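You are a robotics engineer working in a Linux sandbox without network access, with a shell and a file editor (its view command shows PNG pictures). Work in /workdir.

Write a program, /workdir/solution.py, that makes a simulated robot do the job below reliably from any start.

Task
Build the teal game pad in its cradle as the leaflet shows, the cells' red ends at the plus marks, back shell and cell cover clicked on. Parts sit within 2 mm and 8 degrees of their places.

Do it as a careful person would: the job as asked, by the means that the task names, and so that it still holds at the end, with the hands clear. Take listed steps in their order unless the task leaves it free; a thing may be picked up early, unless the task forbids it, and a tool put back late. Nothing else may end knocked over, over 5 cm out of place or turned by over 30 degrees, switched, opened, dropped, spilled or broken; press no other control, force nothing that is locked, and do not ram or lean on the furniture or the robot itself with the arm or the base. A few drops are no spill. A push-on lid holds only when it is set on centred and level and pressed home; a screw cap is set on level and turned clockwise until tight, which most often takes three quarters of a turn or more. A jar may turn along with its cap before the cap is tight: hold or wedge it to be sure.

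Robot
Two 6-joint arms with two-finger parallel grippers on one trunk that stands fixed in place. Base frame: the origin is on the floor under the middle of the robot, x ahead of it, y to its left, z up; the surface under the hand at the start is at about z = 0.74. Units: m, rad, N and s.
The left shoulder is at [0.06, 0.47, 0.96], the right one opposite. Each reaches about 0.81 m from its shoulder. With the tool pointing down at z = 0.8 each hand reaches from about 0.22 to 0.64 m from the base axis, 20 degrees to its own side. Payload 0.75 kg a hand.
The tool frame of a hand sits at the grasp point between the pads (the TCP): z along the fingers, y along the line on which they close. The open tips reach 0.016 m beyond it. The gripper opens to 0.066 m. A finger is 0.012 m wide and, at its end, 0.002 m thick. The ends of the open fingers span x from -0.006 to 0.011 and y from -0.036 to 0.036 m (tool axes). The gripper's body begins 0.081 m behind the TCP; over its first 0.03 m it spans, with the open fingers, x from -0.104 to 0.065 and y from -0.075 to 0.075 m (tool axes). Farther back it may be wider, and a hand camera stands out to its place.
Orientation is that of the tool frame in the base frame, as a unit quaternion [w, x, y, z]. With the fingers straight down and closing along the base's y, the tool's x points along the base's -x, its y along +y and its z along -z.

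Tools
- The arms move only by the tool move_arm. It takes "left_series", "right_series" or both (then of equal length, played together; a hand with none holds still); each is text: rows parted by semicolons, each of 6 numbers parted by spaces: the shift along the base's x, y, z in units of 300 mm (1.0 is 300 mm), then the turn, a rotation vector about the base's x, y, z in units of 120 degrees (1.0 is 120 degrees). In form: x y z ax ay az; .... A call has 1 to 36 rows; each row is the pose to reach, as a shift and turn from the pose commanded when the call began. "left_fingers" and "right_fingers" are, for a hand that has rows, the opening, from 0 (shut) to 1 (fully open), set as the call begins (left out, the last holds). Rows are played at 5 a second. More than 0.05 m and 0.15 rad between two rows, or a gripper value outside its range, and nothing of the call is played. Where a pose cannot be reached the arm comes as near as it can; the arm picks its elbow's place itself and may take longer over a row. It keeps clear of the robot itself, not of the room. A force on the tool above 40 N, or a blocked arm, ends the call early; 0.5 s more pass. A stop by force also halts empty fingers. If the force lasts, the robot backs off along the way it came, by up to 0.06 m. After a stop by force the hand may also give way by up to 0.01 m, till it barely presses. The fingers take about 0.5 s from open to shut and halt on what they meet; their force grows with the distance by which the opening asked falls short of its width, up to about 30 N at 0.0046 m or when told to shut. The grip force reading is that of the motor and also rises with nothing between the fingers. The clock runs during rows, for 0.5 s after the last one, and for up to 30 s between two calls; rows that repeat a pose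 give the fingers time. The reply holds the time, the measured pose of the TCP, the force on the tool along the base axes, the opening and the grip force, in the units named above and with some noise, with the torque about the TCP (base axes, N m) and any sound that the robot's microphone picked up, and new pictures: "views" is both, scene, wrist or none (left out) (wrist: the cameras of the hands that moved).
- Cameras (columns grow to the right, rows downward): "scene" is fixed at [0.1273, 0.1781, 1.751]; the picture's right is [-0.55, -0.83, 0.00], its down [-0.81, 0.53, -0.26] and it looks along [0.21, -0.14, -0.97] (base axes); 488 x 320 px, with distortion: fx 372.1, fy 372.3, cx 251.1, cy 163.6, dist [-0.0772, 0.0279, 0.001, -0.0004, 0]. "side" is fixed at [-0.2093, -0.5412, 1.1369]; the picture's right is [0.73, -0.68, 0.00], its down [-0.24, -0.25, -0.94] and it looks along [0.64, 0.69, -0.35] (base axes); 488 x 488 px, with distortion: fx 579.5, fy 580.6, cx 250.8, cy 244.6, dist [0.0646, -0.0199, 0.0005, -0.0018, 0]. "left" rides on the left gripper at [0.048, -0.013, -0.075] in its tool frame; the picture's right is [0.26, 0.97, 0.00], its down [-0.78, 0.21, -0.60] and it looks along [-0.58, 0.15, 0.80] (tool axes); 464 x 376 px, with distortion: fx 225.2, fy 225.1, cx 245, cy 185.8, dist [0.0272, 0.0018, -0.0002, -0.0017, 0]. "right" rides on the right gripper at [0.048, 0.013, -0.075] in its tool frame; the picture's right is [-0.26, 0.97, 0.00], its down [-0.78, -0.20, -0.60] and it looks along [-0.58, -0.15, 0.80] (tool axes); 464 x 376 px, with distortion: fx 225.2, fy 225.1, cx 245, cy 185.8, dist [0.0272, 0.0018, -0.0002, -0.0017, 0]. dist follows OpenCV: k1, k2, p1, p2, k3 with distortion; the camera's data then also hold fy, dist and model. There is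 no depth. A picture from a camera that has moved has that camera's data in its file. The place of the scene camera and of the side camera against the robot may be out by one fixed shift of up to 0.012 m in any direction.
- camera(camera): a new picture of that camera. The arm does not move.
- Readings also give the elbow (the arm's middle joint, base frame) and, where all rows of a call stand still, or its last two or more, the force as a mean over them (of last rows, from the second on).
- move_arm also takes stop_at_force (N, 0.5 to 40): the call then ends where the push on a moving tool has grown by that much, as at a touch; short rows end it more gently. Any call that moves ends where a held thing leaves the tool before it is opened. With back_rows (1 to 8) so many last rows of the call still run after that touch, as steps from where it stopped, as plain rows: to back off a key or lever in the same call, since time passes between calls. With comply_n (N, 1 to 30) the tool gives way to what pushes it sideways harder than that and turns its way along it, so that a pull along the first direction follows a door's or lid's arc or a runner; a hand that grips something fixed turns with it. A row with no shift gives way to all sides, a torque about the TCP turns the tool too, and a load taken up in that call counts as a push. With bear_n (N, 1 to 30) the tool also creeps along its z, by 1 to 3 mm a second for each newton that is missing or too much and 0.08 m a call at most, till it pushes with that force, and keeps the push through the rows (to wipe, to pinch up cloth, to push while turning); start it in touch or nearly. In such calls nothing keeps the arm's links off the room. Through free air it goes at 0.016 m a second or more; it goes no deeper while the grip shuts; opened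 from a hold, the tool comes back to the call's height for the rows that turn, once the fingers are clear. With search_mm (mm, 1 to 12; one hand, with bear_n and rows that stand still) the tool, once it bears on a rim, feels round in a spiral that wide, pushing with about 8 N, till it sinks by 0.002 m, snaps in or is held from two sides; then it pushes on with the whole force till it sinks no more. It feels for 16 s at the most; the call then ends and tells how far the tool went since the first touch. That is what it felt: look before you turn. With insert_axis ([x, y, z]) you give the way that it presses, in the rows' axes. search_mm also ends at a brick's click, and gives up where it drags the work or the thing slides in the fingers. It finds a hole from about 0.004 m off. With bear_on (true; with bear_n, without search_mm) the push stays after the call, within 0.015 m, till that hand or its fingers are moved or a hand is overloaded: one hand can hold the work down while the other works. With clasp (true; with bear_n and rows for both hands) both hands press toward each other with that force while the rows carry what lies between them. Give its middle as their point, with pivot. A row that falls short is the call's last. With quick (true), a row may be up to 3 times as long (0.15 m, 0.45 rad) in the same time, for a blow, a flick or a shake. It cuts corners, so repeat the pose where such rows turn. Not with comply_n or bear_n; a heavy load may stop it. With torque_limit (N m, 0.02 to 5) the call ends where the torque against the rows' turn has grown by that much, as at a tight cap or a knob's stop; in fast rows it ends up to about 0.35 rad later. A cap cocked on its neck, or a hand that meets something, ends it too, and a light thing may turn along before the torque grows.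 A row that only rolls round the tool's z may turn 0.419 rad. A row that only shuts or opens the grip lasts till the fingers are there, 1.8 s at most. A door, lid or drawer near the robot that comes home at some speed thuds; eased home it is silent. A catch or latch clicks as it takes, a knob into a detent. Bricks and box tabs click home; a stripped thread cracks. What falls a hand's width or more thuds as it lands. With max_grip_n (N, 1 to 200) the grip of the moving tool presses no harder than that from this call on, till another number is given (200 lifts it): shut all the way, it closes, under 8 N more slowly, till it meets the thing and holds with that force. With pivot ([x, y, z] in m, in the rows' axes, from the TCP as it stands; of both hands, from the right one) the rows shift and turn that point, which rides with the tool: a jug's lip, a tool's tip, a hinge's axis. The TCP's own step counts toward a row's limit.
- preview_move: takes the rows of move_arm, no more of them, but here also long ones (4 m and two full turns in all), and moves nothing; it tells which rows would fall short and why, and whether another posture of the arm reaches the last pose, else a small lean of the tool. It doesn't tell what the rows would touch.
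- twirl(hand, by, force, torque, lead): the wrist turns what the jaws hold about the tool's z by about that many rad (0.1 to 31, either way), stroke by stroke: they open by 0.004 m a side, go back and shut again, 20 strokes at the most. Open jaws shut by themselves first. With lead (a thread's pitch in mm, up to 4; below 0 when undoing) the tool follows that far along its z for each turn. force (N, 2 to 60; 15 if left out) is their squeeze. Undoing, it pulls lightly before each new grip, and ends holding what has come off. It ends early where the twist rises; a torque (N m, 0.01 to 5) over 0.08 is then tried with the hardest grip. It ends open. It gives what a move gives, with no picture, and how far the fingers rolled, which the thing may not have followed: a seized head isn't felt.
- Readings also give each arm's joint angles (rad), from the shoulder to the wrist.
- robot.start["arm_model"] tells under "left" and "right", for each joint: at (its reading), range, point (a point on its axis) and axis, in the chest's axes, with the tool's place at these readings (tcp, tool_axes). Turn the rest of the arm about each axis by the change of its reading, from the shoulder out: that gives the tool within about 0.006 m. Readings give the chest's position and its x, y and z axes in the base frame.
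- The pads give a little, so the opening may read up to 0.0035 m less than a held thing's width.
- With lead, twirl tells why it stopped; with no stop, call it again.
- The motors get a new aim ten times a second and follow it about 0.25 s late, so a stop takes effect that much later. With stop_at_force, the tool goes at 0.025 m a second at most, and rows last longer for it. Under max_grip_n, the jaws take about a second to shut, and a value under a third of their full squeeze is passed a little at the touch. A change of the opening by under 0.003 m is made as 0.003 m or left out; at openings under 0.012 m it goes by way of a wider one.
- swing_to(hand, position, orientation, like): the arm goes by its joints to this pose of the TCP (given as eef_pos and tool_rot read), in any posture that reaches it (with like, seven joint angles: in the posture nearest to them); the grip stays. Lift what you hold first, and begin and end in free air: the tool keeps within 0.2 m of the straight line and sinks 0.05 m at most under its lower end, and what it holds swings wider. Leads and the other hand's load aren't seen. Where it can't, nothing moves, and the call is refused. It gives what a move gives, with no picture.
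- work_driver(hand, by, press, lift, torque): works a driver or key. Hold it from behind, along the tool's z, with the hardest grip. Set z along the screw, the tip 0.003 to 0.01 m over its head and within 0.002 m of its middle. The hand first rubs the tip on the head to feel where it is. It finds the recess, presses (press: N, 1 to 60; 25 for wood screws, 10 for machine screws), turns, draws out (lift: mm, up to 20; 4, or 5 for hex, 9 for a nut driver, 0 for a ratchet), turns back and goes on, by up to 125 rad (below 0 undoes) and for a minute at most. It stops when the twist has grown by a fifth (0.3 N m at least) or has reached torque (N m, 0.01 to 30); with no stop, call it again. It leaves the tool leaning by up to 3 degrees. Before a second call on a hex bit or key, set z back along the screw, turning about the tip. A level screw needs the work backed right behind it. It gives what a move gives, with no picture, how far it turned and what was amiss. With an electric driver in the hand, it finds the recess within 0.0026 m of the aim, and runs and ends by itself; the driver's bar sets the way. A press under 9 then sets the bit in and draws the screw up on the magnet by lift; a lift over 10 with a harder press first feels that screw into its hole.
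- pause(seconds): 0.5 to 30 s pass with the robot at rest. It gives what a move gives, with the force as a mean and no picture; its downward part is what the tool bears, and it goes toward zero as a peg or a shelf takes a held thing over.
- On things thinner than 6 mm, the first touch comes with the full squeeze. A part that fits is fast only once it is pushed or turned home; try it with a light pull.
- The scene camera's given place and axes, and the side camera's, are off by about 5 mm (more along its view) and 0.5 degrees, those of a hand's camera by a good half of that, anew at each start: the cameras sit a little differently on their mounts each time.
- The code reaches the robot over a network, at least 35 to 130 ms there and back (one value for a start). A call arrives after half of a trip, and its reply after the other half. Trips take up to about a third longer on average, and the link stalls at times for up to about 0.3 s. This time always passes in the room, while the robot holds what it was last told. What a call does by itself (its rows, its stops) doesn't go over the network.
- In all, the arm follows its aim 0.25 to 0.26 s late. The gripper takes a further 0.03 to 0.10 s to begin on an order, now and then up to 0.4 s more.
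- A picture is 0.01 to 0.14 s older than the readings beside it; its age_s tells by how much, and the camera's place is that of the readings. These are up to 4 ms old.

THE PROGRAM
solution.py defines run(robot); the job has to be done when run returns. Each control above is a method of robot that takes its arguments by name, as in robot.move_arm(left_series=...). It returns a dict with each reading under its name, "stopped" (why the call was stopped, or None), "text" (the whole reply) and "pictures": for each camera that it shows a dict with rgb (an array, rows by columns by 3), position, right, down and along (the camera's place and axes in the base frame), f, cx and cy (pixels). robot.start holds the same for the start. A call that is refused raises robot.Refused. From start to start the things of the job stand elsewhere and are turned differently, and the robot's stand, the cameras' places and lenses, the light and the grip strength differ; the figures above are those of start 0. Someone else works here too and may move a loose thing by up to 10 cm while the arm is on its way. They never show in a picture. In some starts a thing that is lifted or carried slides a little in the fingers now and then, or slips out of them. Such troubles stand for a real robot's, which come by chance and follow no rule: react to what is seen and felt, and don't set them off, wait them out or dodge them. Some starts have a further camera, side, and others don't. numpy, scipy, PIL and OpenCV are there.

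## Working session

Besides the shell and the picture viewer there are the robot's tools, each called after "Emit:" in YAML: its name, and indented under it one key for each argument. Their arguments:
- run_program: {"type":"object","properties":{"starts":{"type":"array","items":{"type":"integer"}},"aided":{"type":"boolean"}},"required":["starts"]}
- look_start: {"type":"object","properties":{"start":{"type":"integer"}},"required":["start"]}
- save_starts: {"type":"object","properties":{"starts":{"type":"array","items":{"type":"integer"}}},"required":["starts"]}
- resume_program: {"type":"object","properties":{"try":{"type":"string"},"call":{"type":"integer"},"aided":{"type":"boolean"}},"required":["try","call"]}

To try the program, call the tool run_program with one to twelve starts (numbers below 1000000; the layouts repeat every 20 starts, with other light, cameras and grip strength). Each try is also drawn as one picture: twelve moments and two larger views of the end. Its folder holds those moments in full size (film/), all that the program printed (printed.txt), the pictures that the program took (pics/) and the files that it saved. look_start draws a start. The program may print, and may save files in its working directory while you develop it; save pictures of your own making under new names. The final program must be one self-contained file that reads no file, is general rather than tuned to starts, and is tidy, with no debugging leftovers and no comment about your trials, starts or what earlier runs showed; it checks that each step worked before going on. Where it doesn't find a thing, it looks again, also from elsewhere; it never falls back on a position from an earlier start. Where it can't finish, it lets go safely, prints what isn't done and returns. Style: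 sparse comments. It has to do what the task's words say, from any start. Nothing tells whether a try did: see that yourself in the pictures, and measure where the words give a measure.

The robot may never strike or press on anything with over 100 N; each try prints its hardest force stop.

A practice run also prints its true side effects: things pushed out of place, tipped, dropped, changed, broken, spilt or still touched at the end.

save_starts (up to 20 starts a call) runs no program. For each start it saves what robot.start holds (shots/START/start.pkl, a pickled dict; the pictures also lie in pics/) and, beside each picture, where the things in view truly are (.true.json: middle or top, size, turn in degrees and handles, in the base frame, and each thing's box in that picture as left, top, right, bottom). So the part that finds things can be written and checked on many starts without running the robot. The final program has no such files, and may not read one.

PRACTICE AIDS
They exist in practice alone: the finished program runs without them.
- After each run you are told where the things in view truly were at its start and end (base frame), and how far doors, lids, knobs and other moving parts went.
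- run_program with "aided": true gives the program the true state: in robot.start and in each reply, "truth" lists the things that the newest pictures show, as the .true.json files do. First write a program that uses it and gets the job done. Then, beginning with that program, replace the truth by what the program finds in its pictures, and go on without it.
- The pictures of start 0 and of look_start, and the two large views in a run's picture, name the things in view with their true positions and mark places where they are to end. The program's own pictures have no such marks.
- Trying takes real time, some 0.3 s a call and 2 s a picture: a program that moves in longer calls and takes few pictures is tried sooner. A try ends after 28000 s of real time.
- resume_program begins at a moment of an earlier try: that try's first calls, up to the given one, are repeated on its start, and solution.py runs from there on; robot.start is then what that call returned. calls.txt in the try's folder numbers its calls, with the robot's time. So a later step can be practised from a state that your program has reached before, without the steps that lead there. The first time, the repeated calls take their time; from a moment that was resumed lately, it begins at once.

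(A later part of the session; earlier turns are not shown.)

```bash
cd /workdir; cat src/c_vision.py src/d_fingers.py src/e_parts.py
```

```text
# ---------------------------------------------------------------- pictures

class Picture:
    """One picture of a hand camera, with the camera's pose in the base frame."""

    def __init__(self, shot):
        self.rgb = np.ascontiguousarray(shot['rgb'])
        self.size = np.array(self.rgb.shape[1::-1])
        self.focal = np.array([shot['f'], shot.get('fy', shot['f'])], float)
        self.centre = np.array([shot['cx'], shot['cy']], float)
        self.dist = np.array(shot.get('dist', np.zeros(5)), float)
        u, _, vt = np.linalg.svd(np.array([shot['right'], shot['down'], shot['along']]).T)
        self.read = pose(np.array(shot['position']) * 1000, u @ vt)
        self.pose = self.read.copy()
        self.tones = 12 * np.sqrt(self.smooth + 12)
        self.masked = np.zeros(self.rgb.shape[:2], np.uint8)
        self.gain = np.ones(3, np.float32)

    @property
    def smooth(self):
        return cv2.GaussianBlur(self.rgb.astype(np.float32), (0, 0), 0.7)

    def colours(self, pixels):
        """Hue in degrees, saturation and value at the pixels."""
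        rgb = ((sample(self.tones, pixels) / 12) ** 2 - 12) * self.gain / 255
        return cv2.cvtColor(rgb.reshape(1, -1, 3), cv2.COLOR_RGB2HSV).reshape(rgb.shape)

    @cached_property
    def edge_maps(self):
        """For eight directions, how clear an edge across that direction lies near each pixel."""
        gx, gy = (cv2.Sobel(self.tones, cv2.CV_32F, *order) / 8 for order in ((1, 0), (0, 1)))
        slopes = [np.linalg.norm(gx * np.cos(a) + gy * np.sin(a), axis=2) for a in np.arange(8) * np.pi / 8]
        pure = [np.maximum(slopes[k] - slopes[k - 4], 0).astype(np.float32) for k in range(8)]
        return np.array([cv2.dilate(255 * m / (m + 4), np.ones((3, 3))) for m in pure], np.uint8)

    def project(self, points):
        """Pixels of points given in the camera's frame."""
        k1, k2, p1, p2 = self.dist[:4]
        x, y = (np.clip(points[..., k] / np.maximum(points[..., 2], 1), -3, 3) for k in (0, 1))
        r = x * x + y * y
        gain = 1 + r * (k1 + r * k2)
        return np.stack([x * gain + 2 * p1 * x * y + p2 * (r + 2 * x * x),
                         y * gain + 2 * p2 * x * y + p1 * (r + 2 * y * y)], -1) * self.focal + self.centre

    def pixels(self, points):
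        return self.project(carry(inverse(self.pose), points))

    def rays(self, pixels):
        K = np.array([[self.focal[0], 0, self.centre[0]], [0, self.focal[1], self.centre[1]], [0, 0, 1]])
        flat = cv2.undistortPoints(np.asarray(pixels, float).reshape(-1, 1, 2), K, self.dist).reshape(-1, 2)
        return unit(np.c_[flat, np.ones(len(flat))]) @ self.pose[:3, :3].T

    def on_plane(self, pixels, height):
        rays, eye = self.rays(pixels), self.pose[:3, 3]
        return eye + rays * ((height - eye[2]) / np.minimum(rays[:, 2], -0.05))[:, None]

    def framed(self, pixels, margin=3):
        return ((pixels >= margin) & (pixels < self.size - margin - 1)).all(-1)

    def clear(self, pixels, margin=3):
        """Which pixels lie in the picture and beside the fingers."""
        at = np.clip(pixels + 0.5, 0, self.size - 1).astype(int)
        return self.framed(pixels, margin) & (self.masked[at[..., 1], at[..., 0]] == 0)


def sample(image, pixels):
    flat = pixels.reshape(-1, pixels.shape[-2], 2).astype(np.float32)
    values = cv2.remap(image, flat, None, cv2.INTER_LINEAR, borderMode=cv2.BORDER_REPLICATE)
    return values.reshape(pixels.shape[:-1] + image.shape[2:])


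def visible_edges(picture, shape, T, others=()):
    """Indices of the shape's edge points that the picture shows; poses are in the camera's frame."""
    k = shape.facing(inverse(T)[:3, 3])
    k = k[picture.clear(picture.project(carry(T, shape.points[k])))]
    for other, U in others:
        back = inverse(U)
        k = k[~other.hides(carry(back @ T, shape.points[k] + 0.45 * shape.free[k]), back[:3, 3])]
    return k


def distinct_edges(picture, shape, T, k):
    """Drops the creases that run so close to another edge that the picture cannot part them."""
    _, uv, normals = edge_frames(picture, T, shape.points[k], shape.tangents[k])
    way = inverse(T)[:3, 3] - shape.points[k]
    crease = ((way * shape.first[k]).sum(1) > 0) == ((way * shape.second[k]).sum(1) > 0)
    a, b = cKDTree(uv).query_pairs(4.5, output_type='ndarray').T
    a, b = np.r_[a, b], np.r_[b, a]
    apart = abs(((uv[a] - uv[b]) * normals[a]).sum(1))
    crowded = (apart > 0.5) & (apart < 3.5) & (abs((normals[a] * normals[b]).sum(1)) > 0.9) & crease[a]
    crowded &= abs(((shape.points[k[a]] - shape.points[k[b]]) * unit(shape.first + shape.second)[k[a]]).sum(1)) > 0.4
    return np.delete(k, a[crowded])


def edge_frames(picture, T, points, tangents):
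    """Camera-frame points, their pixels and the edges' normals in the picture."""
    P = carry(T, points)
    uv = picture.project(P)
    along = unit(picture.project(P + 0.1 * tangents @ T[:3, :3].T) - uv)
    return P, uv, along[:, ::-1] * (1, -1)


def nearest_edges(picture, uv, normals, spread):
    """For each pixel the offset along its normal to the likeliest edge, and that edge's strength."""
    reach = np.ceil(2.2 * spread + 1.5)
    t = np.arange(-reach, reach + 0.25, 0.5)
    line = uv[:, None] + normals[:, None] * t[:, None]
    side = normals[:, None, ::-1] * (1, -1)
    profile = sum(sample(picture.tones, line + k * side) for k in (-1.2, 0, 1.2)) / 3
    slope = np.linalg.norm(profile[:, 2:] - profile[:, :-2], axis=2)
    left, mid, right = slope[:, :-2], slope[:, 1:-1], slope[:, 2:]
    peaks = (mid >= left) & (mid > right) & picture.clear(line[:, 2:-2], 1)
    worth = peaks * mid ** 2 / (mid ** 2 + 6 ** 2) * mid ** 0.3 * np.exp(-0.5 * (t[2:-2] / spread) ** 2)
    rows, best = np.arange(len(uv)), worth.argmax(1)
    a, b, c = left[rows, best], mid[rows, best], right[rows, best]
    offset = t[2:-2][best] + 0.25 * (a - c) / np.minimum(a - 2 * b + c, -1e-6)
    found = worth[rows, best] > 0
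    return np.where(found, offset, 0), b * found


def pixel_motion(picture, T, P, normals):
    """How far a nudge of T moves the points P along their normals, in pixels."""
    across = normals * picture.focal / P[:, 2:]
    by_point = np.c_[across, -(across * P[:, :2]).sum(1) / P[:, 2]]
    return np.c_[by_point, np.cross(P - T[:3, 3], by_point)]


def edge_equations(picture, T, points, tangents, spread):
    """Residuals in pixels, their weights, and their derivatives by a nudge of T."""
    P, uv, normals = edge_frames(picture, T, points, tangents)
    offset, strength = nearest_edges(picture, uv, normals, spread)
    return offset, strength ** 2 / (strength ** 2 + 5 ** 2), pixel_motion(picture, T, P, normals)


@dataclass
class Sighting:
    """A pose fitted in one picture, with its information matrix and the share of edges that bear it out."""
    picture: Picture
    pose: np.ndarray
    information: np.ndarray
    support: float
    count: int

    def __post_init__(self):
        self.camera = self.picture.pose.copy()
        self.pose = pose(self.pose[:3, 3], spin(spin_of(self.pose)))


def doubt(across, height, tilt, yaw):
    """An information matrix from standard deviations in mm and degrees."""
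    return np.diag(np.r_[across, across, height, np.radians([tilt, tilt, yaw])] ** -2.0)


def both(R):
    return np.kron(np.eye(2), R)


def fit(picture, shape, start, prior, spreads=(4, 2.5, 1.5, 1, 0.8), others=(), mean=None):
    """Moves the shape from its start till its edges lie on the picture's; all poses are in the base frame."""
    back = inverse(picture.pose)
    axes = both(back[:3, :3])
    T, mean, prior = back @ start, back @ (start if mean is None else mean), axes @ prior @ axes.T
    others = [(other, back @ U) for other, U in others]
    for index, spread in enumerate(spreads):
        if index % 2 == 0:
            k = distinct_edges(picture, shape, T, visible_edges(picture, shape, T, others))
            if len(k) < 12:
                return Sighting(picture, start, np.zeros((6, 6)), 0.0, 0)
            k = k[::len(k) // 600 + 1]
        for _ in range(2):
            offset, weight, J = edge_equations(picture, T, shape.points[k], shape.tangents[k], spread)
            step, pull = np.zeros(6), prior @ difference(mean, T)
            for _ in range(3):
                w = weight / (1 + ((offset - J @ step) / (0.6 * spread + 0.1)) ** 2) ** 2
                H = J.T @ (J * w[:, None])
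                step = np.linalg.solve(H + prior, J.T @ (w * offset) + pull)
            T = nudged(T, step)
    support = (weight * np.exp(-0.5 * ((offset - J @ step) / 0.7) ** 2)).mean()
    return Sighting(picture, picture.pose @ T, axes.T @ H @ axes, support, len(k))


def sweep(picture, shape, T, radius, others=()):
    """The level shift of T within the radius at which its edges best meet the picture's: (merit, pose)."""
    back = inverse(picture.pose)
    k = visible_edges(picture, shape, back @ T, [(other, back @ U) for other, U in others])
    if len(k) < 12:
        return 0.0, T
    k = k[::len(k) // 120 + 1]
    P, uv, normals = edge_frames(picture, back @ T, shape.points[k], shape.tangents[k])
    motion = np.stack([picture.project(P + back[:3, axis]) - uv for axis in (0, 1)])
    pitch = 1.5 / np.linalg.norm(motion, axis=2).mean()
    line = np.arange(-(radius // pitch), radius // pitch + 1) * pitch
    shifts = np.stack(np.meshgrid(line, line), -1).reshape(-1, 2)
    shifts = shifts[np.linalg.norm(shifts, axis=1) <= radius]
    at = np.clip(uv + 0.5 + np.tensordot(shifts, motion, 1), 0, picture.size - 1).astype(int)
    direction = np.round(np.arctan2(normals[:, 1], normals[:, 0]) * 8 / np.pi).astype(int) % 8
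    column, row = at[..., 0], at[..., 1]
    merit = np.where(picture.masked[row, column], 50, picture.edge_maps[direction, row, column]).mean(1) / 255
    merit *= 1 - 0.08 * (shifts ** 2).sum(1) / max(radius, 1) ** 2
    best = merit.argmax()
    return merit[best], shifted(T, np.r_[shifts[best], 0])


# ---------------------------------------------------------------- fingers

TIP = np.array([3.9, 0.0, 16.5])


def finger_section(z):
    """The corners of the +y finger's cross section at this z of the tool, with the fingers shut."""
    back = TIP[2] - z
    return np.array([(x, y, z) for x in (8.8 + 0.199 * back, -1 - 0.365 * back) for y in (0.102 * back - 0.12, 1.92 + 0.442 * back)])


FINGER_PIECES = [np.vstack([finger_section(16.5), finger_section(-40)]),
                 np.array([(x, y, z) for x, z in ((20, -39), (25.5, -45), (25, -53), (19.5, -60), (19.5, -76), (-30, -68),
                                                  (-21.6, -40)) for y in (1.7 - 0.102 * z, 27.5 - 0.15 * (z + 39))])]


def finger_skin():
    rows = []
    for z in (16.5, 15, 13, 11, 8, 5, 1, -4, -10, -18, -28, -40):
        near_in, near_out, far_in, far_out = finger_section(z)
        rows += [np.linspace(near_in, far_in, 5), np.linspace(near_out, far_out, 5)]
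    return np.vstack(rows)


def box_skin(low, high):
    return np.array(list(itertools.product(*(np.linspace(a, b, int((b - a) / 25) + 2) for a, b in zip(low, high)))))


FINGER_SKIN = finger_skin()
BODY = np.vstack([box_skin((-35, -75, -111), (35, 75, -81)), box_skin((-104, -30, -130), (-60, 30, -85)),
                  box_skin((35, -35, -111), (68, 35, -78)), box_skin((-35, -40, -200), (35, 40, -200))[::2]])


def on_fingers(points, gap):
    """Points of the +y finger, on both fingers at this opening."""
    return np.stack([(points + Y * gap / 2) * (1, side, 1) for side in (1, -1)])


def mask_fingers(picture, mount, gap):
    picture.masked[:] = 0
    for piece in FINGER_PIECES:
        for corners in on_fingers(piece, gap):
            points = carry(inverse(mount), (corners[:, None] + corners).reshape(-1, 3) / 2)
            points[:, 2] = np.maximum(points[:, 2], 0.5 * np.linalg.norm(points[:, :2], axis=1))
            hull = cv2.convexHull(np.round(picture.project(points) * 8).astype(np.int32))
            cv2.fillConvexPoly(picture.masked, hull, 1, shift=3)
    picture.masked = cv2.dilate(picture.masked, cv2.getStructuringElement(cv2.MORPH_ELLIPSE, (5, 5)))


def finger_outline():
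    """Points on the edges of the open fingers that the camera sees against the room, their directions, and points inside."""
    near_in, near_out, far_in, _ = finger_section(TIP[2])
    base = finger_section(-38)
    lines = [(near_out, base[1], 16), (near_in, far_in, 8), (far_in, base[2], 18)]
    points = np.vstack([np.linspace(a, b, n + 3)[2:-1] for a, b, n in lines])
    ahead = points + np.vstack([np.tile(unit(b - a), (n, 1)) for a, b, n in lines])
    inner = np.tile(finger_section(0).mean(0), (len(points), 1))
    points, ahead, inner = (on_fingers(p, FULL_GAP).reshape(-1, 3) for p in (points, ahead, inner))
    return points, ahead - points, inner


def measure_mount(pictures, nominal):
    """The camera's pose on the hand, from the outline that the open fingers keep through all the pictures."""
    points, tangents, inner = finger_outline()
    camera = pictures[0]
    image = np.percentile([p.smooth.mean(2) for p in pictures], 65, axis=0).astype(np.float32)
    T = mean = inverse(nominal)
    prior = doubt(3, 3, 0.35, 0.35) * 0.1
    for spread in (14, 9, 6, 4, 2.5, 1.5, 1.5, 1.5):
        P, uv, normals = edge_frames(camera, T, points, tangents)
        normals *= np.sign(((uv - camera.project(carry(T, inner))) * normals).sum(1))[:, None]
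        t = np.arange(-2.5 * spread - 2, 2.5 * spread + 2.1, 0.5)
        profile = sample(image, uv[:, None] + normals[:, None] * t[:, None])
        rise = profile[:, 2:] - profile[:, :-2]
        worth = rise * np.exp(-0.5 * (t[1:-1] / spread / 1.5) ** 2) / (profile[:, :-2] + 20) ** (spread > 2)
        best = np.clip(worth.argmax(1), 1, len(t) - 4)
        a, b, c = (rise[np.arange(len(uv)), best + k] for k in (-1, 0, 1))
        offset = t[best + 1] + np.clip(0.25 * (a - c) / np.minimum(a - 2 * b + c, -1e-6), -0.5, 0.5)
        J, step = pixel_motion(camera, T, P, normals), np.zeros(6)
        for _ in range(4):
            w = (b > 2) * camera.framed(uv) / (1 + ((offset - J @ step) / (0.5 * spread)) ** 2)
            step = np.linalg.solve(J.T @ (J * w[:, None]) + prior, J.T @ (w * offset) + prior @ difference(mean, T))
        T = nudged(T, step)
    trace('mount', w.mean(), difference(inverse(T), nominal) * [1, 1, 1, 57, 57, 57])  # dev
    return inverse(T)


# ---------------------------------------------------------------- parts

ROUND = 24
KEY_HOLES = {'pink': (-57.5, 0), 'orange': (-43, 14.5), 'purple': (-28.5, 0), 'white': (-43, -14.5)}
OUTLINE, HOLLOW = rect(176, 60, corner=16.5), rect(170.8, 54.8, corner=13.9)


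@dataclass
class Grip:
    """Two faces to pinch: the point between them, the line across, and how far the tips should pass the point."""
    centre: tuple
    across: np.ndarray
    width: float
    reach: float
    cost: float = 0.0


@dataclass(eq=False)
class Kind:
    """A kind of part; it looks the same after a 1/turns turn about its z."""
    name: str
    shape: Shape
    turns: int = 1
    grips: tuple = ()
    squeeze: float = 20.0
    down: tuple = (0, 0, -1)
    level: float = TABLE

    @cached_property
    def symmetries(self):
        return np.array([turned(Z, 360 * k / self.turns) for k in range(self.turns)])

    @cached_property
    def rests(self):
        """The poses in which it lies steady on a level plane through the origin, the usual one first."""
        centre = self.shape.centroid
        faces = ConvexHull(self.shape.corners - centre).equations
        feet = -faces[:, :3] * faces[:, 3:]
        faces = sorted(faces[(feet @ faces[:, :3].T + faces[:, 3]).max(1) < 0.02], key=lambda face: -face[:3] @ self.down)
        found = []
        for *down, depth in faces:
            if depth > 1.32 * faces[0][3] and all(angle(S[:3, :3] @ down, -R[2, :3]) > 9 for R in found for S in self.symmetries):
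                R = Rotation.align_vectors(-Z, down)[0].as_matrix()
                found.append(pose(-depth * Z - R @ centre, R))
        return found

    @cached_property
    def grasps(self):
        """Tool poses in the part's frame, with their widths and costs."""
        found = []
        for grip, sign in itertools.product(self.grips, (1, -1)):
            across = sign * grip.across
            fingers = on_fingers(FINGER_SKIN, grip.width + 2.4).reshape(-1, 3)
            for R, back in itertools.product(about(across, np.radians(np.arange(0, 360, 6))), (0, 0.3, 0.6, 0.9)):
                R = np.c_[np.cross(across, R @ -Z), across, R @ -Z]
                G = pose(grip.centre - R @ (TIP - Z * grip.reach * (1 - back)), R)
                if not self.shape.inside(carry(G, fingers + Z * 0.8)).any():
                    found.append((G, grip.width, grip.cost + 1.5 * back + 2 * back ** 2))
        return [np.array(column) for column in zip(*found)]


def front_shell():
    holes = [disc(12.4, *at) for at in KEY_HOLES.values()] + [plus(28.6, 10.3, 43)]
    holes += [rect(11.7, 7.7, x, -10) for x in (-12, 12)]
    wall = np.vstack([[(-57.1, 30)], np.roll(OUTLINE, -7, 0), [(57.1, 30), (57.1, 27.4)],
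                      np.roll(HOLLOW, -7, 0)[::-1], [(-57.1, 27.4)]])
    prisms = [Prism(OUTLINE, -2.4, 0, 'teal', holes), Prism(OUTLINE, 0, 1.8, 'teal', [HOLLOW]),
              Prism(wall, 1.8, 10.5, 'teal'), Prism(rect(69.8, 2.6, 0, 28.7), 1.8, 10.5, 'teal'),
              Prism(rect(6, 6, -43), 0, 11.3, 'teal'), Prism(rect(6, 6, 0, -10), 0, 11.3, 'teal')]
    for side in (-1, 1):
        prisms += [Prism(disc(19, 74.5 * side), 0, 6.6, 'teal', [disc(14.4, 74.5 * side)]),
                   Prism(disc(7.6, 16 * side, 19.5), 0, 12.9, 'teal'), Prism(disc(3.6, 16 * side, 19.5), 12.9, 18.9, 'teal')]
    return Kind('front shell', Shape(*prisms, spacing=1.5))


def round_key(colour):
    shape = Shape(Prism(disc(11.1), 0, 6, colour), Prism(disc(15.1), 6, 7.1, colour), Prism(disc(10.9), 7.1, 14.5, colour))
    return Kind(colour + ' key', shape, ROUND, (Grip((0, 0, 12), Y, 10.9, 3), Grip((0, 0, 2.4), Y, 11.1, 2.4, 1)))


def contact_pad(name, outline, dots, turns, grips):
    prisms = [Prism(disc(4.9, *at), 2.9, 3.9, 'black') for at in dots]
    return Kind(name, Shape(Prism(outline, 0, 3.9, 'pad', [rect(6.6, 6.6)]), *prisms), turns, grips, 10, level=TABLE + 14)


def circuit_board():
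    prisms = [Prism(rect(126, 48, corner=3.5), 0, 1.6, 'green', [disc(4.8, x, 19.5) for x in (-16, 16)]),
              Prism(rect(56.2, 37.6, 0, -3.25), 1.6, 3.7, 'holder'),
              Prism(rect(14.4, 14.4, -46.1), 1.6, 2.6, 'black'), Prism(rect(15.6, 17.8, 52.1), 1.6, 4.2, 'steel')]
    for side in (-1, 1):
        prisms += [Prism(rect(2.4, 37.6, 26.9 * side, -3.25), 1.6, 12.85, 'holder'),
                   Prism(plus(9.5, 2.6, 35.1, 8.8 * side - 3.25), 0.6, 1.6, 'holder')]
        prisms += [Prism(rect(5.9, 2.4, 18 * side, 17.6 * k - 3.25), 3.7, 10.5, 'holder') for k in (-1, 0, 1)]
    grips = [Grip((0, y, 9), X, 56.2, 4, cost) for y, cost in ((-3.25, 0), (-11, 0.7), (4.5, 0.7))]
    grips += [Grip((x, -3.25, 8.5), Y, 37.6, 4, 3) for x in (-22.5, 22.5)]
    return Kind('board', Shape(*prisms, spacing=1.5), 1, grips)


FRONT = front_shell()
CRADLE = Kind('cradle', Shape(Prism(rect(200, 84), -14.5, -10, 'wood'), *[
    Prism(rect(24, 70, x), -10, 2, 'wood') for x in (-80, 80)], spacing=4))
KEYS = {colour: round_key(colour) for colour in KEY_HOLES}
MENU = Kind('menu key', Shape(Prism(rect(10.8, 6.7), 0, 5.2, 'grey'), Prism(rect(14.1, 10.05), 5.2, 6.4, 'grey'),
                              Prism(rect(11.3, 7.35), 6.4, 13.5, 'grey')), 2,
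            (Grip((0, 0, 11.2), Y, 7.35, 3), Grip((0, 0, 11.2), X, 11.3, 3), Grip((0, 0, 2), Y, 6.7, 2, 1), Grip((0, 0, 2), X, 10.8, 2, 1)))
CROSS = Kind('cross key', Shape(Prism(plus(27.2, 9), 0, 7.4, 'black', drawn='none'), Prism(disc(34.1), 7.4, 8.6, 'black'),
                                Prism(disc(25.6), 8.6, 16, 'black'), Prism(rect(5.95, 5.95), 16, 18.8, 'black')), 4,
             [Grip((0, 0, 13.6), spin(Z * a) @ Y, 25.6, 3) for a in np.arange(6) * np.pi / 12] + [Grip((0, 0, 3), Y, 27.2, 3, 1)])
MOTOR = Kind('motor', Shape(Prism(disc(13.6), 0, 17, 'steel'), Prism(disc(3), 17, 18.3, 'steel', drawn='none'),
                            Prism(disc(12.5), 18.3, 23.9, 'brass')), ROUND, (Grip((0, 0, 15), Y, 13.6, 4), Grip((0, 0, 8), Y, 13.6, 4, 1)))
SHOULDER = Kind('shoulder key', Shape(Prism(rect(31.7, 6.9, 0, 3.1), 0, 14.2, 'black'), Prism(rect(21.4, 3.7, 0, -2.2), 1.8, 8.2, 'black'),
                                      Prism(rect(26.6, 1.7, 0, -4.9), 0, 8.2, 'black')), 1,
                (Grip((0, 4, 11), X, 31.7, 4), Grip((0, 3.1, 12), Y, 6.9, 2.6, 1.5)))
SQUARE = contact_pad('square pad', rect(42, 42, corner=10.4), [(14.5, 0), (0, 14.5), (-14.5, 0), (0, -14.5)], 4,
                     (Grip((0, 0, 2.2), Y, 42, 2.4),))
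NARROW = contact_pad('narrow pad', rect(38, 15.1, corner=4.4), [(12, 0), (-12, 0)], 2,
                     (Grip((0, 0, 2.2), Y, 15.1, 3), Grip((0, 0, 2.2), X, 38, 3, 1)))
BOARD = circuit_board()
CELL = Kind('cell', Shape(Prism(disc(14.15), -24.3, 15, 'yellow'), Prism(disc(14.15), 15, 24.3, 'red'),
                          Prism(disc(5), 24.3, 25.3, 'steel', drawn='none')), ROUND,
            [Grip((0, 0, z), Y, 14.15, 3, abs(z) / 8) for z in (0, -5, 5)], down=(1, 0, 0))
BACK = Kind('back shell', Shape(Prism(OUTLINE, 0, 21.6, 'teal', [HOLLOW]),
                                Prism(OUTLINE, 21.6, 24, 'teal', [rect(57.6, 43.6)], 'top'), spacing=1.5), 2,
            [Grip((x, 0, 19), Y, 60, 6, abs(x) / 20) for x in (0, -20, 20)] + [Grip((58.4, y, 22), X, 59.2, 5, 3) for y in (0, -8, 8)],
            level=TABLE + 1.5)
COVER = Kind('cover', Shape(Prism(rect(56.6, 42.6), 0, 2.2, 'black', drawn='none'),
                            Prism(rect(63, 49, corner=4.6), 2.2, 9.3, 'black'), spacing=1.5), 2,
             [Grip((x, 0, 7), Y, 49, 3, abs(x) / 8) for x in (0, -10, 10)])


@dataclass(eq=False)
class Step:
    """A part's seat in the front shell's frame, and how far it slides in."""
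    kind: Kind
    seat: np.ndarray
    stroke: float
    base: Kind = FRONT
    force: float = 0.0


STEPS = [*(Step(KEYS[colour], pose((*at, -6)), 6) for colour, at in KEY_HOLES.items()),
         *(Step(MENU, pose((x, -10, -5.2)), 5.2) for x in (-12, 12)), Step(CROSS, pose((43, 0, -7.4)), 7.4),
         *(Step(MOTOR, pose((x, 0, 0)), 6.6) for x in (-74.5, 74.5)),
         *(Step(SHOULDER, pose((x, 30.9, 0)), 10.5) for x in (-46, 46)),
         Step(SQUARE, pose((-43, 0, 8.5)), 4.5), Step(SQUARE, pose((43, 0, 8.5)), 3), Step(NARROW, pose((0, -10, 8.5)), 4.5),
         Step(BOARD, pose((0, 0, 12.9)), 6),
         *(Step(CELL, turned(Y, 90, (-0.5, y, 23.7)), 8, BOARD, 20) for y in (5.55, -12.05)),
         Step(BACK, pose((0, 0, 10.5)), 3, FRONT, 28), Step(COVER, pose((0, 0, 32.3)), 2.2, BACK, 28)]


@dataclass(eq=False)
class Thing:
    kind: Kind
    pose: np.ndarray
    step: Step = None
    local: np.ndarray = None

    @property
    def middle(self):
        return carry(self.pose, self.kind.shape.middle)
```

```bash
cd /workdir; cat src/f_calibration.py src/g_planning.py src/h_search.py
```

```text
# ---------------------------------------------------------------- calibration

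def trust(sighting):
    """The sighting's information, less what the play of the arm and the bias of edges take away."""
    lever = np.eye(6)
    lever[:3, 3:] = np.cross(np.eye(3), sighting.pose[:3, 3] - sighting.camera[:3, 3]).T
    play = lever @ np.diag([0.5] * 3 + [0.0025] * 3) ** 2 @ lever.T + np.diag([0, 0, 0, 0.012, 0.012, 0.003]) ** 2
    return np.linalg.solve(np.eye(6) + sighting.information @ play, sighting.information)


def seen_pose(sighting):
    """Where the sighting puts the thing under the present calibration."""
    picture = sighting.picture
    return picture.arm.tool_at(picture.q) @ picture.arm.mount @ inverse(sighting.camera) @ sighting.pose


def calibrate(arms, landmarks):
    """Finds the joints' zero errors from landmarks, each (expected pose, its information, sightings)."""
    poses = [expected for expected, _, _ in landmarks]
    size = 6 * (len(arms) + len(landmarks))
    stiffness = np.array([25, 12, 12, 45, 45, 45.0]) ** -2 * 1e6
    for turn in range(6):
        H, g = np.zeros((size, size)), np.zeros(size)
        for index, arm in enumerate(arms):
            own = np.arange(6) + 6 * index
            H[own, own], g[own] = stiffness, -stiffness * arm.errors
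        for index, (expected, prior, sightings) in enumerate(landmarks):
            own = np.arange(6) + 6 * (len(arms) + index)
            H[np.ix_(own, own)] += prior
            g[own] += prior @ difference(expected, poses[index])
            for sighting in sightings:
                arm, q, seen = sighting.picture.arm, sighting.picture.q, seen_pose(sighting)
                riding = inverse(arm.tool_at(q)) @ seen
                by_joint = np.array([difference(T @ riding, seen) for T in arm.tool_at(q + 1e-5 * np.eye(6))]).T * 1e5
                J, miss, W = np.c_[-by_joint, np.eye(6)], difference(seen, poses[index]), trust(sighting)
                W = W / (1 + (turn > 1) * (miss @ W @ miss) / 20)
                used = np.r_[np.arange(6) + 6 * arms.index(arm), own]
                H[np.ix_(used, used)] += J.T @ W @ J
                g[used] += J.T @ W @ miss
        step = np.linalg.solve(H, g).reshape(-1, 6)
        for arm, change in zip(arms, step):
            arm.errors = arm.errors + change
        poses = [nudged(T, change) for T, change in zip(poses, step[len(arms):])]
    return poses


# ---------------------------------------------------------------- planning

MAT = np.array([390.0, 640.0])
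TRUNK = 176.0
PICK_STROKE, RELEASE_STROKE = 11.0, 3.5
HAND_CORNERS = np.vstack([BODY[ConvexHull(BODY).vertices], on_fingers(finger_section(TIP[2]), FULL_GAP)[:, 1::2].reshape(-1, 3)])
VIEW_TURNS = np.array([aimed((0, 0, 0), yaw, lean) @ turned(X, side) for yaw, lean, side in itertools.product(
    range(0, 360, 20), range(-30, 61, 6), range(-24, 25, 12))])


class Relief:
    """The heights of the known things round a spot, a cell to the millimetre."""
    HALF = 230
    MARGINS = ((0, 0.2, 12), (1, 0.5, 2.5), (2, 0.8, 1.2), (3, 1.1, 0.6), (5, 1.4, 0.3))

    def __init__(self, things, spot):
        self.origin = spot[:2] - self.HALF
        self.heights = np.full((2 * self.HALF,) * 2, TABLE, np.float32)
        for thing in things:
            points = carry(thing.pose, thing.kind.shape.skin[0])
            np.maximum.at(self.heights, self.cells(points), points[:, 2].astype(np.float32))
        self.widened = {}

    def cells(self, points):
        at = np.clip(points[..., :2] - self.origin, 0, 2 * self.HALF - 1).astype(int)
        return at[..., 0], at[..., 1]

    def above(self, points, radius):
        """How far the points lie above the highest thing within the radius."""
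        if radius not in self.widened:
            form = cv2.MORPH_ELLIPSE if radius < 8 else cv2.MORPH_RECT
            self.widened[radius] = cv2.dilate(self.heights, cv2.getStructuringElement(form, (2 * radius + 1,) * 2))
        return points[..., 2] - self.widened[radius][self.cells(points)]

    def crowding(self, tools, widths, stroke):
        """A cost for each tool pose that grows as the hand comes near things."""
        cost = np.zeros(len(tools))
        for width in np.unique(widths):
            same = widths == width
            hand = np.vstack([on_fingers(FINGER_SKIN, min(gap, FULL_GAP)).reshape(-1, 3) for gap in (width, width + stroke)])
            points = carry_all(tools[same], hand)
            for radius, margin, price in self.MARGINS:
                cost[same] += price * np.clip(margin - self.above(points, radius).min(1), 0, 3 if radius == 0 else 1)
        room = self.above(carry_all(tools, BODY), 16).min(1)
        return cost + np.where(room < 6, np.inf, 6 * np.exp(-np.maximum(room, 0) / 10))


def strain(arm, tools):
    """A cost for each tool pose that grows toward the limits of the arm, the trunk and the leaflets behind the mat."""
    q = arm.joints_for(tools)
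    spare = np.minimum(q - LOWEST, HIGHEST - q)
    cost = (np.array([2, 2, 4, 2, 3, 4]) * np.exp(-np.maximum(spare, 0) / (0.1, 0.04, 0.12, 0.2, 0.12, 0.12))).sum(-1)
    x, y, z = np.moveaxis(carry_all(tools, HAND_CORNERS), -1, 0)
    behind = x - (arm.mat[0] + MAT[0] / 2) - 0.5 * (z - TABLE) + 30 * (abs(y - arm.mat[1]) > MAT[1] / 2 + 90)
    cost += np.clip(behind.max(1) / 15 + 1, 0, 2.5) ** 2
    barred = (x < TRUNK) | (np.hypot(x - arm.shoulder[0], y - arm.shoulder[1]) < 165)
    barred |= (abs(y - arm.mat[1]) > MAT[1] / 2 + 40) & (z < TABLE + 45) & (HAND_CORNERS[:, 2] < 0)
    return np.where((spare < (0.05, 0.01, 0.03, 0.1, 0.05, 0.1)).any(-1) | barred.any(1), np.inf, cost)


def grasp_costs(arm, kind, poses, relief, stroke):
    """The cost of each grasp of the part in each of the poses, and the tool's poses for them."""
    grasps, widths, _ = kind.grasps
    tools = poses[:, None] @ grasps
    cost = np.full(tools.shape[:2], np.inf)
    lean = np.degrees(np.arccos(np.clip(-tools[..., 2, 2], -1, 1)))
    k = np.nonzero((lean < 56) & (abs(tools[..., 2, 1]) < 0.6))
    if len(k[0]):
        sight = np.degrees(np.arccos(-tools[k][:, 2, :3] @ unit(TIP - arm.mount[:3, 3])))
        tilt = np.degrees(np.arcsin(tools[k][:, 2, 1]))
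        cost[k] = (lean[k] / 28) ** 2 + (np.maximum(sight - 22, 0) / 26) ** 2 + (tilt / 15) ** 2
        cost[k] += np.maximum(strain(arm, tools[k]), strain(arm, lifted(tools[k], 65)))
    k = np.nonzero(cost < 25)
    if len(k[0]):
        cost[k] += relief.crowding(tools[k], widths[k[1]], stroke)
    return np.where(cost < 25, cost, np.inf), tools


def cheapest(cost, tools):
    best = cost.argmin(0), np.arange(cost.shape[1])
    return cost[best], tools[best]


@dataclass
class Transfer:
    """One grasp that takes a thing from where it lies to its seat or to a spot on the mat."""
    cost: float
    arm: Arm
    thing: Thing
    number: int
    pick: np.ndarray
    put: np.ndarray
    seats: bool

    def __post_init__(self):
        self.grasp, self.width, _ = (column[self.number] for column in self.thing.kind.grasps)


def plan_transfer(arms, things, thing, goal, spots, detour):
    """The best first leg toward the goal: straight there, or to a free spot from which the thing is taken anew."""
    kind, others = thing.kind, [other for other in things if other is not thing]
    here, own = Relief(others, thing.middle), kind.grasps[2]
    picks = [cheapest(*grasp_costs(arm, kind, thing.pose @ kind.symmetries, here, PICK_STROKE)) for arm in arms]
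    options, puts = [], []
    if goal is not None:
        there = Relief(others, goal[:3, 3])
        puts = [cheapest(*grasp_costs(arm, kind, goal @ kind.symmetries, there, RELEASE_STROKE)) for arm in arms]
    for arm, (first, pick), (second, put) in zip(arms, picks, puts):
        total = own + first + 1.5 * second
        k = total.argmin()
        options.append(Transfer(total[k], arm, thing, k, pick[k], put[k], True))
    floor = min([(own + 1.5 * second).min() for second, _ in puts], default=0) + min((own + first).min() for first, _ in picks)
    if options and min(option.cost for option in options) <= floor + detour:
        return min(options, key=lambda option: option.cost)
    for spot in spots():
        poses = np.array([turned(Z, yaw, (*spot, TABLE)) @ kind.rests[0] for yaw in range(0, 360, 15)])
        there = Relief(others, poses[0, :3, 3])
        stops = [grasp_costs(arm, kind, poses, there, PICK_STROKE) for arm in arms]
        onward = np.min([(own + cost + 1.5 * second).min(1) for (cost, _), (second, _) in zip(stops, puts)] or [np.zeros(24)], 0)
        for arm, (first, pick), (cost, tools) in zip(arms, picks, stops):
            total = detour + 0.5 * own + first + 0.6 * cost + onward[:, None]
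            j, k = np.unravel_index(total.argmin(), total.shape)
            options.append(Transfer(total[j, k], arm, thing, k, pick[k], tools[j, k], False))
    return min(options, key=lambda option: option.cost)


def viewpoint(arm, target, distance, ray, yaw=None):
    """A pose from which the hand's camera sees the target, about along the ray: (cost, pose)."""
    tools = VIEW_TURNS.copy()
    rays = tools[:, :3, :3] @ unit([-0.4, -0.1 * arm.sign, 0.92])
    tools[:, :3, 3] = target - distance * rays - tools[:, :3, :3] @ arm.mount[:3, 3]
    low = np.maximum(SAFE_HEIGHT - carry_all(tools, HAND_CORNERS)[..., 2].min(1), 0)
    tools[:, :3, 3] -= rays * (low / np.maximum(-rays[:, 2], 0.3))[:, None]
    cost = strain(arm, tools) + (angle(rays, ray) / 16) ** 2 + low / 60
    if yaw is None:
        cost += 0.3 * abs(arm.joints_for(tools) - arm.q).max(1)
    else:
        cost += (angle(tools[:, :3, 1], aimed(target, yaw)[:3, 1]) / 25) ** 2
    return cost.min(), tools[cost.argmin()]


# ---------------------------------------------------------------- search

# Ranges of hue, saturation and value.
COLOURS = {'orange': (19, 30, 0.55, 1, 0.35, 2), 'purple': (262, 286, 0.22, 1, 0.25, 1), 'pink': (-30, -14, 0.3, 0.65, 0.4, 2),
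           'white': (0, 360, 0, 0.14, 0.52, 2), 'grey': (0, 360, 0, 0.1, 0.3, 0.72), 'black': (0, 360, 0, 0.12, 0, 0.33),
           'brass': (36, 54, 0.48, 1, 0.22, 2), 'yellow': (45, 54, 0.55, 1, 0.35, 2), 'red': (-8, 12, 0.5, 1, 0.25, 2),
           'green': (115, 148, 0.2, 1, 0.15, 0.5), 'holder': (0, 360, 0, 0.2, 0.42, 2), 'pad': (0, 360, 0, 0.13, 0.48, 2),
           'teal': (170, 182, 0.4, 1, 0.2, 1), 'mat': (211, 230, 0.17, 0.36, 0.2, 0.48)}
MAT_COLOUR = np.array([67, 76, 92])
PITCH = 2.0
BENCH = np.stack(np.meshgrid(np.arange(150, 850, PITCH), np.arange(-580, 540, PITCH), indexing='ij'), -1)


def likeness(hsv, colour):
    h0, h1, s0, s1, v0, v1 = COLOURS[colour]
    hue, saturation, value = np.moveaxis(hsv, -1, 0)
    misses = ((abs((hue - (h0 + h1) / 2 + 180) % 360 - 180) - (h1 - h0) / 2) / 4,
              np.maximum(s0 - saturation, saturation - s1) / (0.035 + 0.007 / (value + 0.01)),
              np.maximum(v0 - value, value - v1) / (0.02 + 0.08 * value))
    return np.exp(-0.5 * sum(np.maximum(miss, 0) ** 2 for miss in misses))


def balance(views, mat):
    """Sets each view's gains so that the mat has its standard colour."""
    points = BENCH[::5, ::5][(abs(BENCH[::5, ::5] - mat) < MAT / 2 - 30).all(2)]
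    points, logs = np.c_[points, np.full(len(points), TABLE)], {}
    for view in views:
        pixels = view.pixels(points)
        shown = view.clear(pixels) & (unit(points - view.pose[:3, 3]) @ view.pose[:3, 2] > 0.5)
        logs[view] = np.log(sample(view.smooth, pixels)[shown] + 1)
    for view in views:
        usual = np.median(np.vstack([own for other, own in logs.items() if other.arm is view.arm]), 0)
        alike = logs[view][np.ptp(logs[view] - usual, axis=1) < 0.25]
        view.gain = (MAT_COLOUR / np.exp(np.median(alike, 0) if len(alike) > 40 else usual)).astype(np.float32)


def bench_cells(points):
    at = np.clip(np.round((points[..., :2] - BENCH[0, 0]) / PITCH), 0, np.array(BENCH.shape[:2]) - 1).astype(int)
    return at[..., 0], at[..., 1]


def mosaic(views, colour, height):
    """For each cell of the bench, how well the views agree that the colour lies there at this height."""
    size = BENCH.shape[1::-1]
    coarse = cv2.resize(BENCH, (size[0] // 5, size[1] // 5))
    coarse = np.dstack([coarse, np.full(coarse.shape[:2], height)])
    total, weights = np.zeros(BENCH.shape[:2]), np.full(BENCH.shape[:2], 1e-3)
    for view in views:
        way = view.pose[:3, 3] - coarse
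        weight = unit(way)[..., 2] ** 6 * 200 ** 2 / (way ** 2).sum(-1) * (way @ view.pose[:3, 2] < -30)
        pixels = cv2.resize(view.pixels(coarse).astype(np.float32), size)
        weight = cv2.resize(weight, size)
        used = weight > 0.002
        used[used] = view.clear(pixels[used])
        total[used] += weight[used] * likeness(view.colours(pixels)[used], colour)
        weights[used] += weight[used]
    return (total / weights).astype(np.float32)


def peaks(response, count, apart):
    """The cells of the highest peaks."""
    top = (response == cv2.dilate(response, np.ones((2 * int(apart / PITCH) + 1,) * 2))) & (response > 0.25 * max(response.max(), 0.1))
    return np.argwhere(top)[np.argsort(-response[top])[:count]]


def plan_view(shape, T):
    """For each colour that the shape shows from above: its cells, its height and the cells round about."""
    points, colours = carry(T, shape.skin[0]), np.array([p.colour for p in shape.prisms])[shape.skin[2] - 1]
    half = int(np.linalg.norm(points[:, :2], axis=1).max() / PITCH) + 6
    top = np.full((2 * half + 1,) * 2, -1)
    order = np.argsort(points[:, 2])
    top[tuple(np.round(points[order, :2] / PITCH).astype(int).T + half)] = order
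    near = cv2.dilate((top >= 0).astype(np.uint8), cv2.getStructuringElement(cv2.MORPH_ELLIPSE, (9, 9))) > 0
    return {name: (own, points[top[own], 2].mean(), near & ~own)
            for name in COLOURS if (own := (top >= 0) & (colours[top] == name)).sum() > 0.12 * (top >= 0).sum()}


def screens(things, thing):
    """The shapes and poses of the other things that may hide this one."""
    return [(other.kind.shape, other.pose) for other in things if other is not thing and other.kind is not CRADLE
            and np.linalg.norm(other.middle - thing.middle) < other.kind.shape.radius + thing.kind.shape.radius + 25]


def paint(picture, shape, T, others=()):
    """How well the picture has the shape's colours where the shape would show."""
    points, normals, numbers = (a[::len(a) // 500 + 1] for a in shape.skin)
    eye = carry(inverse(T), picture.pose[:3, 3])
    weight = np.maximum((normals * unit(eye - points)).sum(1), 0) * (0.25 + np.maximum(normals @ T[2, :3], 0) ** 2)
    pixels = picture.pixels(carry(T, points))
    weight *= picture.clear(pixels) & ~shape.hides(points + 0.7 * normals, eye)
    for other, U in others:
        weight *= ~other.hides(carry(inverse(U) @ T, points), carry(inverse(U), picture.pose[:3, 3]))
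    hsv, names = picture.colours(pixels), np.array([p.colour for p in shape.prisms])[numbers - 1]
    shares = [(np.sqrt(weight[own].sum()), np.average(likeness(hsv[own], name), weights=weight[own]))
              for name in COLOURS if weight[own := names == name].sum() > 2]
    return np.average([share for _, share in shares], weights=[size for size, _ in shares]) if shares else 0.0


def ranked(views, middle, radius, others):
    """The views that show the spot, the best first."""
    points = middle + np.c_[disc(1.4 * radius)[::4], np.zeros(8)]

    def worth(view):
        eye = view.pose[:3, 3]
        shown = view.clear(view.pixels(points)) & ((points - eye) @ view.pose[:3, 2] > 30)
        for other, U in others:
            shown &= ~other.hides(carry(inverse(U), points), carry(inverse(U), eye))
        return shown.mean() ** 2 * (eye - middle)[2] ** 0.5 / np.linalg.norm(eye - middle) ** 1.5

    worths = np.array([worth(view) for view in views])
    return [views[k] for k in np.argsort(-worths) if worths[k] > 0.3 * worths.max()]


def looseness(kind, T, across, height, tilt, yaw):
    """A prior for a fit that keeps a round part from rolling about its own axis."""
    prior = doubt(across, height, tilt, yaw)
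    prior[3:, 3:] += (kind.turns == ROUND) * 1e5 * np.outer(T[:3, 2], T[:3, 2])
    return prior


@dataclass
class Find:
    score: float
    thing: Thing
    sightings: list


def examine(views, kind, guess, others, height=1.5, tilt=0.7):
    """Fits a guess in several views and tells how well they bear out the pose that they agree on."""
    loose, T, information, sightings = looseness(kind, guess, 6, height, tilt, 10), guess, np.zeros((6, 6)), []
    for view in views:
        start = sweep(view, kind.shape, T, 3, others)[1]
        seen = fit(view, kind.shape, start, loose, (3, 2, 1.5, 1), others, T)
        sightings.append(seen)
        weight = trust(seen) * seen.support ** 2
        information += weight
        T = nudged(T, np.linalg.solve(information + 0.1 * loose, weight @ difference(seen.pose, T)))
    tight, scores = looseness(kind, T, 0.5, 0.5, 0.3, 1.5), []
    for view in views:
        seen = fit(view, kind.shape, T, tight, (1.5, 1), others)
        scores.append(seen.support * np.sqrt(paint(view, kind.shape, seen.pose, others)))
    return Find(np.mean(sorted(scores)[len(scores) // 4:]) * min(1, 0.6 + 0.2 * len(scores)), Thing(kind, T), sightings)


def overlap(thing, other):
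    points, normals, _ = (a[::7] for a in thing.kind.shape.skin)
    return (other.kind.shape.inside(carry(inverse(other.pose) @ thing.pose, points - 0.6 * normals)) > 0).mean() > 0.15


def likely_spots(views, kind, rests, area, count):
    """Where the bench has the colours of the part: for each spot the poses that could lie there."""
    shape, images, poses, responses = kind.shape, {}, [], []
    for rest in rests:
        for yaw in np.arange(0, 360 / (kind.turns if abs(rest[2, 2]) > 0.999 else 1), np.clip(300 / shape.radius, 6, 20)):
            poses.append(turned(Z, yaw) @ rest)
            matches = [np.zeros(area.shape, np.float32)]
            for name, (own, height, beside) in plan_view(shape, poses[-1]).items():
                if name not in images:
                    images[name] = mosaic(views, name, kind.level + 0.9 * height)
                matches.append(cv2.filter2D(images[name], -1, own / own.sum() - beside / beside.sum()))
            responses.append(np.clip(255 * area * sum(matches) / max(len(matches) - 1, 1), 0, 255).astype(np.uint8))
    responses, spots = np.array(responses), []
    for row, column in peaks(responses.max(0) / 255, count, 0.8 * shape.radius):
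        there = responses[:, max(row - 1, 0):row + 2, max(column - 1, 0):column + 2].max((1, 2))
        spots.append([shifted(poses[k], np.r_[BENCH[row, column], kind.level]) for k in np.flatnonzero(there > 0.8 * there.max())])
    return spots


def leanings(T):
    """Poses in which a flat thing at T may lean on something."""
    for axis, degrees in ((X, 0), (X, 11), (X, -11), (X, 24), (X, -24), (Y, 9), (Y, -9)):
        yield lifted(T @ turned(axis, degrees), (24 if axis is X else 60) * abs(np.sin(np.radians(degrees))))


def settled(thing):
    """The pose nearest to the thing's in which it lies the usual way on its level."""
    kind = thing.kind
    T = turned(Z, heading(thing.pose @ inverse(kind.rests[0]))) @ lifted(kind.rests[0], kind.level)
    return shifted(T, (thing.middle - carry(T, kind.shape.middle)) * (1, 1, 0))


def footing(things, thing):
    """The thing, lifted onto whatever is known to lie under it."""
    points = carry(thing.pose, thing.kind.shape.skin[0])
    return Thing(thing.kind, lifted(thing.pose, max(0, -np.percentile(Relief(things, thing.middle).above(points, 0), 25) + 1)))


def search(views, kind, things, area, anyhow=False):
    """The likeliest places of a kind of part, the best first; the area weighs each cell of the bench."""
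    shape, found = kind.shape, []
    for guesses in likely_spots(views, kind, kind.rests if anyhow else kind.rests[:1], area, 4 if shape.radius > 60 else 12):
        thing = Thing(kind, guesses[0])
        if anyhow:
            rise = footing(things, thing).middle[2] - thing.middle[2]
            guesses = [lifted(T, height) for T in guesses for height in {0, rise, TABLE - kind.level}]
            thing = Thing(kind, lifted(thing.pose, rise))
        if kind is BOARD:
            guesses = [U for T in guesses for U in leanings(T)]
        others = screens(things, thing)
        good = ranked(views, thing.middle, shape.radius, others)[:4]
        if not good:
            continue
        swept = sorted((sweep(good[0], shape, T, 4 + shape.radius / 8, others) for T in guesses), key=lambda item: -item[0])
        for _, T in swept[:min(6, 1 + len(swept) // 5)]:
            found.append(examine(good, kind, T, others, *((8, 8) if kind is BOARD else (4, 6) if anyhow else (1.5, 0.7))))
            if found[-1].score < 0.15:
                break
    for find in found:
        upright = angle(find.thing.pose[2, :3], kind.rests[0][2, :3]) < 35 or kind is CELL
        find.score *= area[bench_cells(find.thing.middle)] * (1 if upright else 0.85)
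    return assign(found, things, lambda kind: len(found))


def assign(finds, things, wanted):
    """The best of the finds that leave each other and the things room, as many of each kind as are wanted."""
    chosen = []
    for find in sorted(finds, key=lambda find: -find.score):
        kind, taken = find.thing.kind, [other.thing for other in chosen]
        if sum(other.kind is kind for other in taken) < wanted(kind) and not any(
                overlap(find.thing, other) for other in things + taken):
            chosen.append(find)
    return chosen


def search_area(mat, things):
    """How likely a loose part is in each cell: most on the mat, but for its stud, and less round about."""
    x, y = np.moveaxis(BENCH - mat, -1, 0)
    area = np.select([(x < -260) | (x > 300) | (y < -500) | (y > 400) | (BENCH[..., 0] < TRUNK),
                      (x > 210) | (y > 335) | (y < -430), y < -335, np.hypot(x - 180, y + 305) < 9], [0, 0.7, 0.9, 0.65], 1)
    for thing in things:
        if thing.kind is not BOARD:
            area[bench_cells(carry(thing.pose, thing.kind.shape.skin[0]))] = 0
    return area


def find_mat(views):
    """The middle of the blue mat and a map of where it lies bare."""
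    bare = mosaic(views, 'mat', TABLE)
    response = cv2.blur(bare, tuple(int(side / PITCH) | 1 for side in MAT[::-1]), borderType=cv2.BORDER_CONSTANT)
    return BENCH[np.unravel_index(response.argmax(), response.shape)], bare


def needed(kind):
    return sum(step.kind is kind for step in STEPS)


def find_parts(views, mat, things, groups):
    """Finds the parts group by group; the kinds of one group compete for the places."""
    finds = []
    for group in groups:
        known = things + [find.thing for find in finds]
        area = search_area(mat, known)
        rivals = [find for kind in group for find in search(views, kind, known, area) if find.score > 0.25]
        finds += assign(rivals, known, needed)
        for kind in group:  # dev
            trace('found', kind.name, *[f"{f.score:.2f}{'*' if any(f is g for g in finds) else ''}@{f.thing.middle.round().astype(int)}" for f in rivals if f.thing.kind is kind][:needed(kind) + 2])  # dev
    return finds
```

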